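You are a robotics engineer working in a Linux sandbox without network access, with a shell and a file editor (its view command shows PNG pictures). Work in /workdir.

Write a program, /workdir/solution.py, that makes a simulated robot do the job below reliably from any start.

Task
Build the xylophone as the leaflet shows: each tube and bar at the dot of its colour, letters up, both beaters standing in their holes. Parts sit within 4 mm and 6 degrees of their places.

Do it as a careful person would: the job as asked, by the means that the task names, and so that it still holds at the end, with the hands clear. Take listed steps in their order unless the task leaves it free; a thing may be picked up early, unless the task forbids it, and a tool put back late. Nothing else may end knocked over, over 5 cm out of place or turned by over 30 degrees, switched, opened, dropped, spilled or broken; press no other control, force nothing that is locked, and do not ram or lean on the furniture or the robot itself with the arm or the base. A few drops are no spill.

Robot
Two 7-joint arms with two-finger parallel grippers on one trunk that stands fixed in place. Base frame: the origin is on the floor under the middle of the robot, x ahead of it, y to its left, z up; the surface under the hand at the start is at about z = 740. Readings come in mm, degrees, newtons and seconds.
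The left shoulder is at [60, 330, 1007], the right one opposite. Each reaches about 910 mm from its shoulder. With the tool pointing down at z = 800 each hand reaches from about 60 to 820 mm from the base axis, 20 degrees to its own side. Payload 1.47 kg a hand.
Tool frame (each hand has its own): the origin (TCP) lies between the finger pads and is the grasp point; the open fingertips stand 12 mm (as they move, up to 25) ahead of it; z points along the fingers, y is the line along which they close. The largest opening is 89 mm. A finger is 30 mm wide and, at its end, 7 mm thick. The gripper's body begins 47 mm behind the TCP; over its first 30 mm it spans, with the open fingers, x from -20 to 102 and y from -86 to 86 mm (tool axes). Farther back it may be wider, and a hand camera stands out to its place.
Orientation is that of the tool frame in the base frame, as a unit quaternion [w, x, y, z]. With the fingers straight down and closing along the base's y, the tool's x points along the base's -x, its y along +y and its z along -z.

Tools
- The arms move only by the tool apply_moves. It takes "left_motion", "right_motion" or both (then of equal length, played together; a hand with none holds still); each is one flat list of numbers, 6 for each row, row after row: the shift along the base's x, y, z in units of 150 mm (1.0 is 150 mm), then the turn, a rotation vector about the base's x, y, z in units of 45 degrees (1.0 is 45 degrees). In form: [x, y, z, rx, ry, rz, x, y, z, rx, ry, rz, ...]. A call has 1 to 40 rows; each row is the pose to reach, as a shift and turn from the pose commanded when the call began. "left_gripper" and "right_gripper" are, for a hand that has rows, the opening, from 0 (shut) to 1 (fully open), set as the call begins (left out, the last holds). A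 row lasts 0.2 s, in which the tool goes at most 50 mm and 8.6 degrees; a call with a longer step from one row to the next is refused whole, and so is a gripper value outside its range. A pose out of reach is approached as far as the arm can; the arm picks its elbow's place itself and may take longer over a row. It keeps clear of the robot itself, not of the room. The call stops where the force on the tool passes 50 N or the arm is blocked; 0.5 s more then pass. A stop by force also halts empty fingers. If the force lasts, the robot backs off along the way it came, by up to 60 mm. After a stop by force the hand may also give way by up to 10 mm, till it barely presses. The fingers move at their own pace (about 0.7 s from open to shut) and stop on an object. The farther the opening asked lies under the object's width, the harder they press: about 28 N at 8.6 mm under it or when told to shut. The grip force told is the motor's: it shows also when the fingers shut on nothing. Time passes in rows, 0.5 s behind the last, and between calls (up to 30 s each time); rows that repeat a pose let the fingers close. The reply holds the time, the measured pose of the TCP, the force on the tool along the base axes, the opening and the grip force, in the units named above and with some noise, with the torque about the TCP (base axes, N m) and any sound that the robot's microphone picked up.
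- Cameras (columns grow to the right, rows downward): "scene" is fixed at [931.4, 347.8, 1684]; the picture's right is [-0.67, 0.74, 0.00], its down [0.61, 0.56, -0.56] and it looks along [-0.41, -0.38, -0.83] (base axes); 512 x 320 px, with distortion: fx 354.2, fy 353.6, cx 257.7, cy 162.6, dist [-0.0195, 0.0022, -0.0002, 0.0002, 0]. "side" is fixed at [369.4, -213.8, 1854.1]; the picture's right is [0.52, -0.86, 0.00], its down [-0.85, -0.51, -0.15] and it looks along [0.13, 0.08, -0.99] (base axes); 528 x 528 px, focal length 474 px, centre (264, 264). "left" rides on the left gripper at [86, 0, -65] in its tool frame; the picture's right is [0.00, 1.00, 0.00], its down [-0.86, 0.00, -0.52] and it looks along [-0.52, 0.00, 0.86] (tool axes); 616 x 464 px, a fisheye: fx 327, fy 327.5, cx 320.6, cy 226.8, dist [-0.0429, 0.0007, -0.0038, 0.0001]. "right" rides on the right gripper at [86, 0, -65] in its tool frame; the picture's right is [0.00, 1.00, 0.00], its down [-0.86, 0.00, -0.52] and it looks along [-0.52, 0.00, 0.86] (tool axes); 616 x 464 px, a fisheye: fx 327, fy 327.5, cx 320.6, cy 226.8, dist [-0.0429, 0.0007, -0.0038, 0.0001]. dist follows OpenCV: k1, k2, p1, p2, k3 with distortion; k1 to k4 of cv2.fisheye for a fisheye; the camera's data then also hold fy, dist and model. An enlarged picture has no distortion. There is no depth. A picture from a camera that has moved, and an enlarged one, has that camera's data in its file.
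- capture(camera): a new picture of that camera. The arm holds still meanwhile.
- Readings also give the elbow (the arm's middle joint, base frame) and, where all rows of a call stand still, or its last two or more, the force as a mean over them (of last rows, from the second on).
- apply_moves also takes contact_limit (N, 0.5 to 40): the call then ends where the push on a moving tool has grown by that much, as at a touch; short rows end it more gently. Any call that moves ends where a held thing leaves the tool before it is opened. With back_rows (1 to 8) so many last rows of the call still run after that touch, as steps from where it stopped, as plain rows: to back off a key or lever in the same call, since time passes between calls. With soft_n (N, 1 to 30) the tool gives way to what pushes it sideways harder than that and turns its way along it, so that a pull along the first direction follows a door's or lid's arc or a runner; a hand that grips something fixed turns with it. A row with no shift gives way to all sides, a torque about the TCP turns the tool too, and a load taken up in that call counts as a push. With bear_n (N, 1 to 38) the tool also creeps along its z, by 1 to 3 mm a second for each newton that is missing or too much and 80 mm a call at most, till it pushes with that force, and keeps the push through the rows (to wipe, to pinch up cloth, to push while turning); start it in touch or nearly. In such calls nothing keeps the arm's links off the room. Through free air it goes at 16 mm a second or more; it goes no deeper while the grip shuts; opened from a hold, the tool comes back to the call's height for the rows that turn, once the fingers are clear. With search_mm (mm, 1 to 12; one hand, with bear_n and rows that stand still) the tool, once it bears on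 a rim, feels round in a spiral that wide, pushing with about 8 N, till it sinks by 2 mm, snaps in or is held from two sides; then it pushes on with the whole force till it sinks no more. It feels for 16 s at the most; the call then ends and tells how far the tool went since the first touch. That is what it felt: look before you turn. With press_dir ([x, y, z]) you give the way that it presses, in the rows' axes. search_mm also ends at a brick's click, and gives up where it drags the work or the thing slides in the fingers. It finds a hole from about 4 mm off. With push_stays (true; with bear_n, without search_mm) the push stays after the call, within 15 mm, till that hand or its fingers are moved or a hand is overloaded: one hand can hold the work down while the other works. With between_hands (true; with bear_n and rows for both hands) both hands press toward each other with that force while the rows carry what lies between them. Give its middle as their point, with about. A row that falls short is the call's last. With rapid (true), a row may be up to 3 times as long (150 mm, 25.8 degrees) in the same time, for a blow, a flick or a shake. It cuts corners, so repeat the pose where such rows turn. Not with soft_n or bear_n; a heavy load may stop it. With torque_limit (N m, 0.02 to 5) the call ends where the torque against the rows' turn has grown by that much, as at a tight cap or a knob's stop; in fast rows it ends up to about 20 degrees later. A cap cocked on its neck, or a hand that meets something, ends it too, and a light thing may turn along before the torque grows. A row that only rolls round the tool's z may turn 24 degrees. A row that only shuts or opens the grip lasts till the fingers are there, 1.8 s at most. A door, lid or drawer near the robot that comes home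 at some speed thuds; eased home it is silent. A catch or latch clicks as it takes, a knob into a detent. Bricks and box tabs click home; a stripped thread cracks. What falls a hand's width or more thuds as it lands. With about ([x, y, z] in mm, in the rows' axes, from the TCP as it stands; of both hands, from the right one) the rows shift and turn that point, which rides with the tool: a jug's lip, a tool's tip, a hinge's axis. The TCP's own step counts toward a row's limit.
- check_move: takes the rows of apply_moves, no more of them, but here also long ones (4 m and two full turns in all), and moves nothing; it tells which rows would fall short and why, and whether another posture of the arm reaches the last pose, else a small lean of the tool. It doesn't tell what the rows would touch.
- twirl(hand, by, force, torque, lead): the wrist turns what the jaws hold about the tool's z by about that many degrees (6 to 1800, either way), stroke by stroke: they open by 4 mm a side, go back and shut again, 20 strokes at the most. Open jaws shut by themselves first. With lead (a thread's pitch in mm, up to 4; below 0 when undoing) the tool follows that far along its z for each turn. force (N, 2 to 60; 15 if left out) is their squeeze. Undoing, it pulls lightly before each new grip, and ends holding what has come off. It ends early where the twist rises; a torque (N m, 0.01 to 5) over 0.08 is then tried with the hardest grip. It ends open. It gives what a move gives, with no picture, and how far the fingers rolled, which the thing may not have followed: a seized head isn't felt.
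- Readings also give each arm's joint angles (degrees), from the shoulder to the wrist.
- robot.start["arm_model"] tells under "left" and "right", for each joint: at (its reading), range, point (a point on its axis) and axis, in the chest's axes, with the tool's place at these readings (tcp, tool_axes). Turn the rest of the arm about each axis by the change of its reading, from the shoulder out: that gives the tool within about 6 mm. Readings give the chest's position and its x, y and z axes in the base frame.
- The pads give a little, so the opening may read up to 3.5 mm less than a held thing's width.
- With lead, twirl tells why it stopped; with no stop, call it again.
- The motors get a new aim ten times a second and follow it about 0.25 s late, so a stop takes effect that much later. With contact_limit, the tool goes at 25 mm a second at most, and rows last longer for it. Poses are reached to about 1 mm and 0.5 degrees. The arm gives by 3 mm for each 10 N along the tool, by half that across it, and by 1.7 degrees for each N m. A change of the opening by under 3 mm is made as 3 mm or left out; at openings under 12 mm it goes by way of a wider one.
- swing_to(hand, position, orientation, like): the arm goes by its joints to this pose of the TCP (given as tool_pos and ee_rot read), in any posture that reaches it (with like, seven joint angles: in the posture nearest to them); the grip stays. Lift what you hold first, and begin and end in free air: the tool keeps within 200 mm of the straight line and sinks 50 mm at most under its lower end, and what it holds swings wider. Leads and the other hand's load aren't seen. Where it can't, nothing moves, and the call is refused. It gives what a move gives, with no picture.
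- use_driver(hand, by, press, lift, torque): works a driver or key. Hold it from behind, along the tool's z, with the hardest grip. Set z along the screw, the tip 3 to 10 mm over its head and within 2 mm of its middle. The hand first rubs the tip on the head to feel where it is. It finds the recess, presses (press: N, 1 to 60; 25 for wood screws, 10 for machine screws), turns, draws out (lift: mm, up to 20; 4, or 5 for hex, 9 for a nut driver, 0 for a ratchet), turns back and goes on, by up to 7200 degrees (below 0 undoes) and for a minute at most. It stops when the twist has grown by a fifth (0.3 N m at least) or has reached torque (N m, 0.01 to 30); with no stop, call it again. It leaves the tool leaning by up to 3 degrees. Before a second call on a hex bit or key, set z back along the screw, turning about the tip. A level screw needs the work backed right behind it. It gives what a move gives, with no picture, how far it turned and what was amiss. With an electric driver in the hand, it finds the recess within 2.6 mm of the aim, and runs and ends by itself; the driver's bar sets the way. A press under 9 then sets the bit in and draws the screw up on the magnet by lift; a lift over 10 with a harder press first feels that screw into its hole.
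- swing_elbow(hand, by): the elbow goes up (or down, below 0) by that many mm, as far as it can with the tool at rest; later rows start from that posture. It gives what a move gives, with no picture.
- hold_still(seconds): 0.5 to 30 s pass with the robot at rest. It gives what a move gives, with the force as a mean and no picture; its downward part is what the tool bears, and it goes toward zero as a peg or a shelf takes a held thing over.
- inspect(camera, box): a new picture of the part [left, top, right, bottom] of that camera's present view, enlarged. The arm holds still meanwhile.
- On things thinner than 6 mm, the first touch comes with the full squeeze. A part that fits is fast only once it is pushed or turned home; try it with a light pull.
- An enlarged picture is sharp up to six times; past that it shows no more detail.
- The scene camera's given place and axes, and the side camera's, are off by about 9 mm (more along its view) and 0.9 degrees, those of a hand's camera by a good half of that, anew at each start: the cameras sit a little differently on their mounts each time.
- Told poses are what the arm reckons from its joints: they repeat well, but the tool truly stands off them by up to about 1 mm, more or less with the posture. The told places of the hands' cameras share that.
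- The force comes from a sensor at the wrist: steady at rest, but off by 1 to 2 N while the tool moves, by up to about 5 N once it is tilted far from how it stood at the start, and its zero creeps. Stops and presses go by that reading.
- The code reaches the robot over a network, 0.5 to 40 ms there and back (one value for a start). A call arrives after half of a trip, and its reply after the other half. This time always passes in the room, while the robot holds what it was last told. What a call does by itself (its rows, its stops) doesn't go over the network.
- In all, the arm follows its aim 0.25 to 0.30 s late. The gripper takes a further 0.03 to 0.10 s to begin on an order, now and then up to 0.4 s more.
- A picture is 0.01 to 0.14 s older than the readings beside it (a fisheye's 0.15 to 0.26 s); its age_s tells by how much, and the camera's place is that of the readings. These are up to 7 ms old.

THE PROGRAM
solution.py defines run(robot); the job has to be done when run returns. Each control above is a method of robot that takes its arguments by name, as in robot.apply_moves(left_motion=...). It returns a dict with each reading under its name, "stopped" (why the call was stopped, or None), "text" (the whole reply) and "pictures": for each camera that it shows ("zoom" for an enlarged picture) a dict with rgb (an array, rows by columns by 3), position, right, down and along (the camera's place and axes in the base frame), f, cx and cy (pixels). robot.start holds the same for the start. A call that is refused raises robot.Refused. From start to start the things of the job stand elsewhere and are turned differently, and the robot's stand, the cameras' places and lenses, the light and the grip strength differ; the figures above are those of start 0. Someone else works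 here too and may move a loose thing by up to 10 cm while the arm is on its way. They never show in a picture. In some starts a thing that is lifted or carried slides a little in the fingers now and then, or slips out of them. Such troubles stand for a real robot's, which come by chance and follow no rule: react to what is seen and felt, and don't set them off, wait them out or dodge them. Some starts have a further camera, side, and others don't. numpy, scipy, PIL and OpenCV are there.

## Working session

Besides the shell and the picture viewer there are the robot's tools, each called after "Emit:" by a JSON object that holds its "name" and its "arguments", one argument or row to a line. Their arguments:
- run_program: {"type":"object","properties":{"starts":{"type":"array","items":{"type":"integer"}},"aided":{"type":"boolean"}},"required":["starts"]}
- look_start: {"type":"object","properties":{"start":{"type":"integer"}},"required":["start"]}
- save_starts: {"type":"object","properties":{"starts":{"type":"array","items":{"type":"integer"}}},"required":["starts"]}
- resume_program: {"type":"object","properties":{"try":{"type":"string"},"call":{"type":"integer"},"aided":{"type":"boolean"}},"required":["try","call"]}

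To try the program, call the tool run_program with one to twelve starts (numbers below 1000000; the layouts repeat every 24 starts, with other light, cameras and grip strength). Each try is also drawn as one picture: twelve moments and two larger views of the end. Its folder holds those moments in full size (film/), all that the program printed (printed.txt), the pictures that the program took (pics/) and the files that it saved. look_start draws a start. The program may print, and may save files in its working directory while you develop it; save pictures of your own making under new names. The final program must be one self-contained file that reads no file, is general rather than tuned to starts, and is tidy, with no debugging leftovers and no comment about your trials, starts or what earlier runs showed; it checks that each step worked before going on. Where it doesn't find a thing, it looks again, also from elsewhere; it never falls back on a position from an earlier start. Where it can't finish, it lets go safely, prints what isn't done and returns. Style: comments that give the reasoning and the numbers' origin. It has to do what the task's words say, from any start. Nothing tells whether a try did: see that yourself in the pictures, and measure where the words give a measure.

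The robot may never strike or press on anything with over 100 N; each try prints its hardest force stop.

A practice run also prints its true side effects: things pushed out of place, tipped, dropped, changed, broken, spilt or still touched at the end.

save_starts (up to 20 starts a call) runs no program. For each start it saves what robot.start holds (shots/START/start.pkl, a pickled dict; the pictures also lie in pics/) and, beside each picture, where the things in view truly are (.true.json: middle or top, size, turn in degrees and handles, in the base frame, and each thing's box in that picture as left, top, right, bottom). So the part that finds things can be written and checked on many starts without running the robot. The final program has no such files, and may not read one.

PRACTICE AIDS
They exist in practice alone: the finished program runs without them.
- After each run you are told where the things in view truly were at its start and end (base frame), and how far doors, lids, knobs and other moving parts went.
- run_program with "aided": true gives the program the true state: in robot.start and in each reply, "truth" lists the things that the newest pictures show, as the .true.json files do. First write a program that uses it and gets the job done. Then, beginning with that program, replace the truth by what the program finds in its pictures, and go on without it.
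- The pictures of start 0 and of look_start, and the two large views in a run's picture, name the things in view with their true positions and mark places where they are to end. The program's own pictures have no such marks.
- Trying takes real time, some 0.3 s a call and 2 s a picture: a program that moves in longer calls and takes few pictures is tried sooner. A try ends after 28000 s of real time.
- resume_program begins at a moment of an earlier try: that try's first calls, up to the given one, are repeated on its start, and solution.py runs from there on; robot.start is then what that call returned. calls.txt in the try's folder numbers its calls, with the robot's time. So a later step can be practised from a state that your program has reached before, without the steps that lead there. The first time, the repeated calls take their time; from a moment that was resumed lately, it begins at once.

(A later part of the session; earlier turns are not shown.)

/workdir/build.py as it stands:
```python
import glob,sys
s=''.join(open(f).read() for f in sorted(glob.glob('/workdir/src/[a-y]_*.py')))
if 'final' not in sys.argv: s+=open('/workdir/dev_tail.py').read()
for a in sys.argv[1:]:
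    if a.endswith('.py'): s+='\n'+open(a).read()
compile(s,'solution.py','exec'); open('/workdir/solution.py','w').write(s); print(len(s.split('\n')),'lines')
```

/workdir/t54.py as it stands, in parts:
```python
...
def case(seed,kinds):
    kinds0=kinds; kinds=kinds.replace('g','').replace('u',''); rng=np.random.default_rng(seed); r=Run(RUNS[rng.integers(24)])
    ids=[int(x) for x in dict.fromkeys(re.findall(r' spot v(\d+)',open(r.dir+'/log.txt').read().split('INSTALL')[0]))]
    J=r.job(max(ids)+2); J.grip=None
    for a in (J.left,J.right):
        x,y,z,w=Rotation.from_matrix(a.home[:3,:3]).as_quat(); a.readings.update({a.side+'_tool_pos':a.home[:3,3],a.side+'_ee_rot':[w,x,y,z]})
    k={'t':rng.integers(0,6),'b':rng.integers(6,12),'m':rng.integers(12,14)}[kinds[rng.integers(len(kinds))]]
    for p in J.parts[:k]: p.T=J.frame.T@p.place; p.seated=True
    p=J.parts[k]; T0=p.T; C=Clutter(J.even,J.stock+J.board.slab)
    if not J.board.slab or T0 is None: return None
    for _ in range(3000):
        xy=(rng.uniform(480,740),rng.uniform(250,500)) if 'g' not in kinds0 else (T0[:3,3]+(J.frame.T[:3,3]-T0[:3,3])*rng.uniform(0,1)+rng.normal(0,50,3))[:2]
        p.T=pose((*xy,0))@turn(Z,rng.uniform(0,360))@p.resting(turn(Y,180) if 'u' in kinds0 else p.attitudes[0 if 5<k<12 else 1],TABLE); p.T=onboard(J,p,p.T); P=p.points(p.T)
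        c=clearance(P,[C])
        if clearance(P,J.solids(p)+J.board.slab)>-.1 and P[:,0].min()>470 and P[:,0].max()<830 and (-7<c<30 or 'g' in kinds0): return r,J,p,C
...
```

Emit:
{"name": "resume_program", "arguments": {
  "try": "030_start154",
  "call": 212
}}

```text
start 154: the program ran to its end; ended at 396 s after 0 calls; force stops 1, the hardest at 50 N; side effects: bar orange is still touched; picture: runs/032_start154/film.png
truly, at the start (base frame, mm): xylophone frame middle [653.0, -35.0, 810.0], turned -92.0 degrees; red resonator middle [639.0, 320.0, 788.0], turned -88.0 degrees; red bar middle [581.0, -330.0, 760.0], turned 180.0 degrees; orange resonator middle [486.0, 145.0, 778.0], turned -64.0 degrees; orange bar middle [789.0, -363.0, 753.0], turned -5.0 degrees; yellow resonator middle [642.0, 240.0, 779.0], turned -88.0 degrees; yellow bar middle [465.0, -330.0, 760.0], turned 180.0 degrees; green resonator middle [569.0, 318.0, 774.0], turned -88.0 degrees; green bar middle [639.0, -330.0, 760.0], turned 180.0 degrees; blue resonator middle [588.0, 375.0, 766.0], turned -8.0 degrees; blue bar middle [523.0, -330.0, 760.0], turned 180.0 degrees; purple resonator middle [572.0, 238.0, 766.0], turned -88.0 degrees; purple bar middle [697.0, -330.0, 760.0], turned 180.0 degrees; xylophone beater middle [711.0, 324.0, 838.0], turned -88.0 degrees; xylophone beater middle [711.0, 242.0, 838.0], turned -88.0 degrees; bar board middle [610.0, -330.0, 746.0], turned -90.0 degrees
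truly, at the end (base frame, mm): xylophone frame middle [653.0, -35.0, 810.0], turned -92.0 degrees; red resonator middle [658.0, 103.0, 809.0], turned -121.0 degrees; red bar middle [657.0, 103.0, 865.0], turned 88.0 degrees; orange resonator middle [656.0, 57.0, 814.0], turned -67.0 degrees; orange bar middle [806.0, -367.0, 751.0], turned -12.0 degrees; yellow resonator middle [655.0, 12.0, 818.0], turned -109.0 degrees; yellow bar middle [465.0, -330.0, 760.0], turned 180.0 degrees; green resonator middle [652.0, -35.0, 823.0], turned -120.0 degrees; green bar middle [639.0, -330.0, 760.0], turned 180.0 degrees; blue resonator middle [650.0, -81.0, 826.0], turned -59.0 degrees; blue bar middle [523.0, -330.0, 760.0], turned 180.0 degrees; purple resonator middle [649.0, -126.0, 830.0], turned -124.0 degrees; purple bar middle [697.0, -330.0, 760.0], turned 180.0 degrees; xylophone beater middle [711.0, 324.0, 838.0], turned -88.0 degrees; xylophone beater middle [712.0, 242.0, 837.0], turned -88.0 degrees; bar board middle [610.0, -330.0, 746.0], turned -90.0 degrees
stopped in row 1 (right hand): the force on the tool passed its limit at 50 N (the readings are from after the stop); the commanded pose is now the measured one
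time_s: 395.7
left_tool_pos: [429.9, 450.3, 1100.7]
left_ee_rot: [-0.002, 0.976, 0.003, 0.216]
left_wrist_force: [-0.2, -0.1, -0.3]
left_mean force: [-0.25, 0.04, -0.29]
left_ft_torque: [0.01, -0.06, 0.01]
left_width: 88.8
left_grip_force: 0.0
left_joint angles: [-22.8, -35.9, 0.2, 135.3, 10.9, 57.7, -26.3]
left_elbow: [-59.0, 280.2, 1275.1]
right_tool_pos: [791.2, -376.4, 785.8]
right_ee_rot: [-0.275, 0.851, 0.342, 0.289]
right_wrist_force: [-1.1, 0.1, 2.9]
right_mean force: [-0.58, -0.12, 3.68]
right_ft_torque: [-0.06, 0.02, -0.03]
right_width: 0.0
right_grip_force: 20.8
right_joint angles: [-32.1, 69.0, 33.2, 58.8, 20.2, 53.4, -75.7]
right_elbow: [319.9, -460.2, 1070.9]
right joints allow a turn about the tool's z of: [260.0, -110.0]
chest position: [-0.1, 0.1, 1007.1]
chest axes: [[1.0, 0.0, 0.0001], [0.0, 1.0, 0.0], [-0.0001, 0.0, 1.0]]
stops so far: 1, the hardest at 50 N
stopped i
```

```bash
cd /workdir; python3 build.py final; md5sum solution.py
```

```text
2160 lines
aa81896c7ee547b4ce582d3a51a5e8ee  solution.py
```

```bash
cd /workdir; grep -H "passed its limit" runs/*/log.txt | sed 's/runs\///; s/\/log.txt//' | awk '{print $1, $2, $3,$4,$5,$6,$7,$8}' | cut -c1-100 > /tmp/a; grep -H "passed its limit" runs/*/log.txt | grep -o "limit at [0-9]* N" > /tmp/b; paste /tmp/a /tmp/b | tail -40; for r in 024_start106 025_start130 016_start34; do echo == $r; awk '/INSTALL orange bar/{f=1} /INSTALL yellow bar/{f=0} f' runs/$r/log.txt | grep -A3 "PICK" | cut -c1-170 | head -12; done
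```

```text
== 024_start106
 PICK 13.9 r az50 tilt45 lean-15 open 76 direct
  #209 r apply n14 {'contact_limit': 6, 'right_gripper': 0.86} [790.3, -376.3, 780.9] F [0.8, -0.8, 0.6] w 76.0 q [-34, 70, 37, 60, 15, 51, -74] t 394.3 
  #210 r apply n3 {'right_gripper': 0.0} [791.9, -376.7, 786.3] F [-0.5, -0.9, 7.0] w 0.0 q [-34, 69, 37, 59, 15, 51, -73] t 396.2 
SETBACK #210 the fingers shut to 0 mm, not 34
--
 PICK 6.9 r az63 tilt30 lean2 open 59 direct
  #223 r apply n15 {'contact_limit': 6, 'right_gripper': 0.67} [810.5, -375.4, 775.8] F [0.3, -0.5, 0.6] w 58.7 q [-24, 70, 30, 50, 0, 53, -79] t 421.4 
  #224 r apply n3 {'right_gripper': 0.0} [810.9, -375.8, 778.5] F [2.2, -1.4, 3.3] w 33.1 q [-24, 70, 30, 50, 0, 53, -79] t 423.0 
  #225 r apply n5  [810.1, -374.8, 805.7] F [0.5, -0.5, -0.2] w 32.4 q [-24, 67, 31, 51, 0, 54, -78] t 424.5 
== 025_start130
 PICK 14.0 r az50 tilt44 lean-16 open 76 direct
  #387 r apply n15 {'contact_limit': 6, 'right_gripper': 0.86} [790.6, -375.2, 780.1] F [1.5, -0.7, 0.7] w 76.0 q [-33, 70, 36, 58, 15, 53, -73] t 892.5 
  #388 r apply n3 {'right_gripper': 0.0} [791.9, -376.3, 785.9] F [-1.0, -0.9, 8.5] w 0.0 q [-33, 70, 36, 58, 15, 53, -73] t 894.2 
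SETBACK #388 the fingers shut to 0 mm, not 34
--
 PICK 8.0 r az56 tilt30 lean-0 open 67 direct
  #401 r apply n17 {'contact_limit': 6, 'right_gripper': 0.75} [810.8, -375.8, 770.6] F [2.7, -0.6, 3.2] w 66.8 q [-21, 68, 23, 53, 9, 50, -75] t 921.2 
  #402 r apply n3 {'right_gripper': 0.0} [810.7, -376.1, 769.3] F [0.9, -0.3, 0.9] w 32.0 q [-21, 68, 23, 53, 8, 49, -76] t 922.5 stopped in row 3 (right hand): the held 
  #403 r apply n5  [810.4, -376.3, 799.2] F [1.1, -0.3, 0.1] w 32.0 q [-22, 65, 23, 54, 8, 51, -75] t 924.0 
== 016_start34
 PICK 5.5 r az-95 tilt16 lean-10 open 50 direct
  #270 r apply n2 {'right_gripper': 0.56} [778.6, -357.0, 813.2] F [-0.4, 0.0, 0.0] w 49.1 q [11, 56, -16, 61, -5, 55, 102] t 391.7 
  #271 r apply n8 {'contact_limit': 6} [784.0, -357.7, 782.1] F [0.1, 0.0, 1.0] w 49.1 q [11, 60, -15, 59, -4, 53, 102] t 393.8 
  #272 r apply n3 {'right_gripper': 0.0} [783.6, -358.7, 781.5] F [-0.3, 0.0, 0.1] w 0.0 q [10, 61, -15, 59, -4, 54, 102] t 395.4 
--
 PICK 8.4 r az-92 tilt16 lean-10 open 50 direct
  #280 r apply n2 {'right_gripper': 0.56} [793.6, -382.7, 805.9] F [-0.5, 0.2, 0.4] w 50.0 q [8, 59, -15, 57, -4, 54, 97] t 406.9 
  #281 r apply n8 {'contact_limit': 6} [799.0, -381.3, 773.7] F [-0.3, 0.0, 0.1] w 50.0 q [8, 64, -15, 54, -4, 52, 98] t 409.0 
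  #282 r apply n3 {'right_gripper': 0.0} [799.0, -381.4, 773.7] F [-0.4, 0.0, 0.1] w 32.8 q [8, 64, -15, 54, -4, 52, 98] t 410.4 
```

```bash
cd /workdir; sed -n 12,112p src/h_job.py; grep -n "class Bar" -A95 src/d_parts.py
```

```text
    def __init__(self, robot):
        super().__init__(robot)
        self.grip = None        # how the hand at work holds its part
        self.trust = 0.0        # the support of the fit which told that
        self.misses = []        # the offsets at which the part didn't go in, in this grip

    # ------------------------------------------------------------ planning

    def places(self, part):
        """Puts in its place, where it may be let go once it has entered."""
        return [Put(cost, self.frame.T @ part.place @ lean, min(30, part.travel - part.entered))
                for cost, lean in part.leeway]

    def open_spots(self, here, part, solids):
        """Yields the costs and places of ten even, open spots of the table that lie apart."""
        costs = (6 * ramp(self.even, 30, 12) + norm(CELLS - here, axis=2) / 150
                 + 6 * ramp(clearance(CELLS[:, :, None] + Z * 20, solids, 130), 130, 30))
        costs[(ROOM.distance(CELLS) > -20) | (CELLS[..., 0] > HANDY)] = np.inf
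        for spot in part.stood:
            costs += 6 * (norm(CELLS - spot, axis=2) < 70)
        for _ in range(10):
            best = np.unravel_index(costs.argmin(), costs.shape)
            yield costs[best], CELLS[best] * [1, 1, 0]
            costs[norm(CELLS - CELLS[best], axis=2) < 70] = np.inf

    def stands(self, arm, part):
        """Puts on the table, turned so that the next grip comes easily."""
        clutter, puts = self.clutter(), []
        solids, obstacles = [*self.solids(part), clutter], [*self.obstacles(part), clutter]
        rests = [(cost, part.resting(attitude, TABLE + 5)) for cost, attitude in part.stands]
        upset = rests[-1][1]

        def righting_cost(T):
            return min(min(arm.strain(hand), 8) + 8 * ramp(arm.room([hand], 50, obstacles), 6, 0)
                       for hand in (T @ inv(grip.T) for grip in part.righting))

        here = arm.tool[:3, 3] if part.T is None else part.T[:3, 3]
        for (least, spot), (cost, rest) in itertools.product(self.open_spots(here, part, solids),
                                                             rests):
            for yaw in part.yaws(rest, 30):
                placed = pose(spot) @ turn(Z, yaw)
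                points = part.points(placed @ rest)
                free = clearance(points, solids)
                if free > 12 and ROOM.distance(points).max() < 0:
                    ends_upset = angle(rest[:3, 2], upset[:3, 2]) < 35
                    later = righting_cost(placed @ upset) if ends_upset else 0
                    rough = 6 * ramp(self.even[cell_of(points)], 12, 0).mean()
                    cramped = 4 * ramp(free, 60, 12)
                    puts.append(Put(least + cost + later + rough + cramped, placed @ rest, 14))
        return puts

    def plan(self, part):
        """Directly to its place if one grip serves at both ends. Else it is set down for a new
        grip, and if there is no room for any grip, it is dragged."""
        known = self.obstacles(part, part.points(part.T)[:, 2].min())
        at_put, clutter = self.obstacles(part), self.clutter()
        arms = [self.left, self.right][::1 if part.T[1, 3] > -60 else -1]

        def examine(cost, option, bound):
            arm, grip, solids, puts = option
            pick = best_pick(arm, part, grip, solids, bound - cost)
            if pick is None:
                return None
            cost += pick.cost
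            put = best_put(arm, pick.tool, part, grip, puts, at_put, bound - cost)
            stands = None if puts is places else puts
            return put and pick._replace(cost=cost + put.cost, stands=stands)

        def directly(solids):
            # To line a part up, the camera has to look down on it, and between the fingers.
            sighted = [g for g in grips if g.span > 10
                       and angle(apply(inv(g.T), CAMERA) - part.leads.mean(0), Z) < 50]
            return cheapest([(grip.cost + 6 * (arm is arms[1]), (arm, grip, solids, places))
                             for arm in arms for grip in sighted], examine)

        def by_a_stand(arm, solids):
            stands = self.stands(arm, part)
            return cheapest([(grip.cost, (arm, grip, solids, stands)) for grip in grips], examine)

        def by_a_grip(solids):
            return directly(solids) or by_a_stand(arms[0], solids) or by_a_stand(arms[1], solids)

        def warily(plan):
            """Clutter may be low, or mere print; so it is kept clear of only if there is a way."""
            exposed = plan and plan.arm.room([plan.tool], plan.opening, [clutter]) < 2
            return exposed and len(part.stood) < 4 and by_a_grip([*known, clutter]) or plan

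        def by_a_drag():
            return (best_drag(arms[0], part, known, clutter)
                    or best_drag(arms[1], part, known, clutter))

        grips, places = part.grips(), self.places(part)
        # Something unknown may be in the fingers' way, so every third try is a drag.
        plan = part.fumbles % 3 == 2 and by_a_drag() or warily(by_a_grip(known)) or by_a_drag()
        if not plan:
            part.lose(part.T[:3, 3])
            raise Setback("no hand has room and reach to take it")
        return plan

    # ------------------------------------------------------------ taking a part

250:class Bar(Part):
251-    """Origin: the middle of the face with the letter; y runs along the bar."""
252-
253-    LENGTHS = (190.0, 179.0, 169.0, 155.0, 147.0, 134.0)
254-    WIDTH, THICK, HOLE = 32.0, 14.0, 3.6
255-    spins = (0, 180)
256-    skews = (0, 15, -15, 25, -25, 35, -35)      # so the hand's tilt gains reach across the bar
257-    attitudes = [np.eye(4), turn(Y, 24), turn(Y, 90)]
258-    leanings = [turn(X, pitch) @ turn(Y, roll) for pitch, roll in
259-                ((18, 0), (0, 55), (38, 0), (15, 30), (15, -30), (60, 0), (25, 90))]
260-    # Flat; rolled or steep, to topple on its back when let go; or letter down, to be turned round.
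261-    stands = [(0, np.eye(4)), (8, turn(Y, 45)), (8, turn(Y, -45)),
262-              *((pitch / 4, turn(X, pitch)) for pitch in (52, 62, 72)),
263-              (25, turn(Y, 180))]
264-    floor = TABLE + 8               # the rack's rails are 13 mm high
265-    comes = 2
266-    travel = Frame.PIN_TOP - Frame.RAIL_TOP
267-    leeway = [(0, np.eye(4)), (3, turn(Y, 7)), (3, turn(Y, -7))]
268-    play = [3, 1.5, 3, 4, 4, 4]
269-    clearance = 1.6
270-
271-    def __init__(self, slot):
272-        super().__init__(slot, f"{COLOURS[slot]} bar", (620, -300))
273-        self.length = self.LENGTHS[slot]
274-        self.paint = self.stuff = COLOURS[slot]
275-        self.place = pose((Frame.SLOT_X[slot], 0, Frame.RAIL_TOP + self.THICK))
276-        self.leads = grid([0], Frame.PIN_Y[slot] * np.array([1, -1]), [-self.THICK])
277-        self.middle = -Z * self.THICK / 2
278-        self.half = np.array([self.WIDTH, self.length, self.THICK]) / 2
279-        self.lookout = Z * self.length / 2      # clear of the pins even if it has swung down
280-        steep = self.grip(180, 20 - self.length / 2, 56, 0, 11, 1)
281-        self.righting = [steep._replace(T=steep.T @ turn(Z, spin)) for spin in self.spins]
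282-
283-    def solids(self, T):
284-        return [Solid(T, self.middle - self.half, self.middle + self.half)]
285-
286-    def edges(self, eye):
287-        faces = [s * axis for axis in (X, Y, Z) for s in (1, -1)]
288-        # How wide each face looks, in mm. The far edge of a mere sliver can't be told apart.
289-        shown = [(unit(eye - self.middle - n * self.half) @ n)
290-                 * (self.WIDTH if n[2] else self.THICK) for n in faces]
291-        edges = []
292-        for (a, wide_a), (b, wide_b) in itertools.combinations(zip(faces, shown), 2):
293-            if a @ b == 0 and max(wide_a, wide_b) > 4:
294-                corner, along = self.middle + (a + b) * self.half, np.cross(a, b) * self.half
295-                if min(wide_a, wide_b) > 0:
296-                    outward, look = (b if wide_a > wide_b else a), ANY
297-                else:
298-                    outward, look = a + b, PAINT_ENDS
299-                edges.append(line(corner - along * 0.95, corner + along * 0.95, outward, look,
300-                                  4 if along[1] else 2.5))
301-        for z, wide in ((0, shown[4]), (-self.THICK, shown[5])):
302-            if wide > 8:
303-                edges += [arc((0, y, z), self.HOLE, BRIGHTER, 14) for y in self.leads[:, 1]]
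304-        return np.vstack(edges)
305-
306-    def outline(self, rest):
307-        y = np.array([-0.46, -0.36, -0.17, 0.17, 0.36, 0.46]) * self.length
308-        ends = np.array([-1, 1]) * (self.length / 2 + 8)
309-        if abs(rest[2, 2]) > 0.5 * abs(rest[2, 0]):
310-            z = [0 if rest[2, 2] > 0 else -self.THICK]
311-            return (grid([-11, 11], y, z),
312-                    np.vstack([grid([-24, 24], y, z), grid([-10, 0, 10], ends, z)]))
313-        x = [np.sign(rest[2, 0]) * self.WIDTH / 2]      # it lies on its narrow side
314-        return (grid(x, y, [-4, -10]),
315-                np.vstack([grid(x, y, [8, -22]), grid(x, ends, [-4, -7, -10])]))
316-
317-    def right_way(self, view, T, screens):
318-        """Its shape is the same either way up; only the white letter tells."""
319-        over = T @ pose(2 * self.middle) @ turn(Y, 180)
320-        facing, other = (T, over) if apply(inv(T), view.eye)[2] > self.middle[2] else (over, T)
321-        patch = apply(facing, grid(np.arange(-8, 9), np.arange(-7, 8), [0]))
322-        grazing = angle(view.eye - facing[:3, 3], facing[:3, 2]) > 62
323-        if grazing or not view.sees(patch, screens).all():
324-            return T
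325-        pale = np.sqrt(view.sample("rgb", view.project(patch).reshape(17, 15, 2))).min(2)
326-        # Thin pale strokes: a letter gives 0.11 and more, plain paint 0.06 at most.
327-        strokes = np.percentile(cv2.morphologyEx(pale, cv2.MORPH_TOPHAT, np.ones((7, 7))), 90)
328-        if strokes > 0.08:
329-            return facing
330-        return other if strokes < 0.05 and np.median(pale) < 0.85 else T     # unless glare hides it
331-
332-    def grip(self, side, along, tilt, lean, depth, cost):
333-        """Across the bar, from the side that a turn about its length brings up, and tilted along
334-        it. At no lean the fingers' lowest corner goes so deep below that side."""
335-        top = turn(Y, side)
336-        height, width = np.abs(top[:3, 2]) @ self.half, 2 * np.abs(top[:3, 0]) @ self.half
337-        sine, cosine = np.sin(np.radians(tilt)), np.cos(np.radians(tilt))
338-        hand = (pose(self.middle + Y * along) @ top @ turn(Z, 90) @ turn(X, lean)
339-                @ pose((-14 * sine, 0, height - depth + 15 * sine + fingertip(width) * cosine))
340-                @ tool_axes(0, tilt))
341-        bite = depth - width / 2 * np.sin(np.radians(abs(lean)))       # of the higher finger
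342-        cost += (abs(tilt - 31) / 30 + abs(lean) / 6 + abs(along) / 40
343-                 + 3 * ramp(bite, 14, 2) + 20 * ramp(bite, 5, 2) ** 2)
344-        return Grip(inv(hand), 2 * np.abs(hand[:3, 1]) @ self.half, cost)
345-
```

```bash
cd /workdir; md5sum solution.py final_a.py
```

```text
aa81896c7ee547b4ce582d3a51a5e8ee  solution.py
aa81896c7ee547b4ce582d3a51a5e8ee  final_a.py
```

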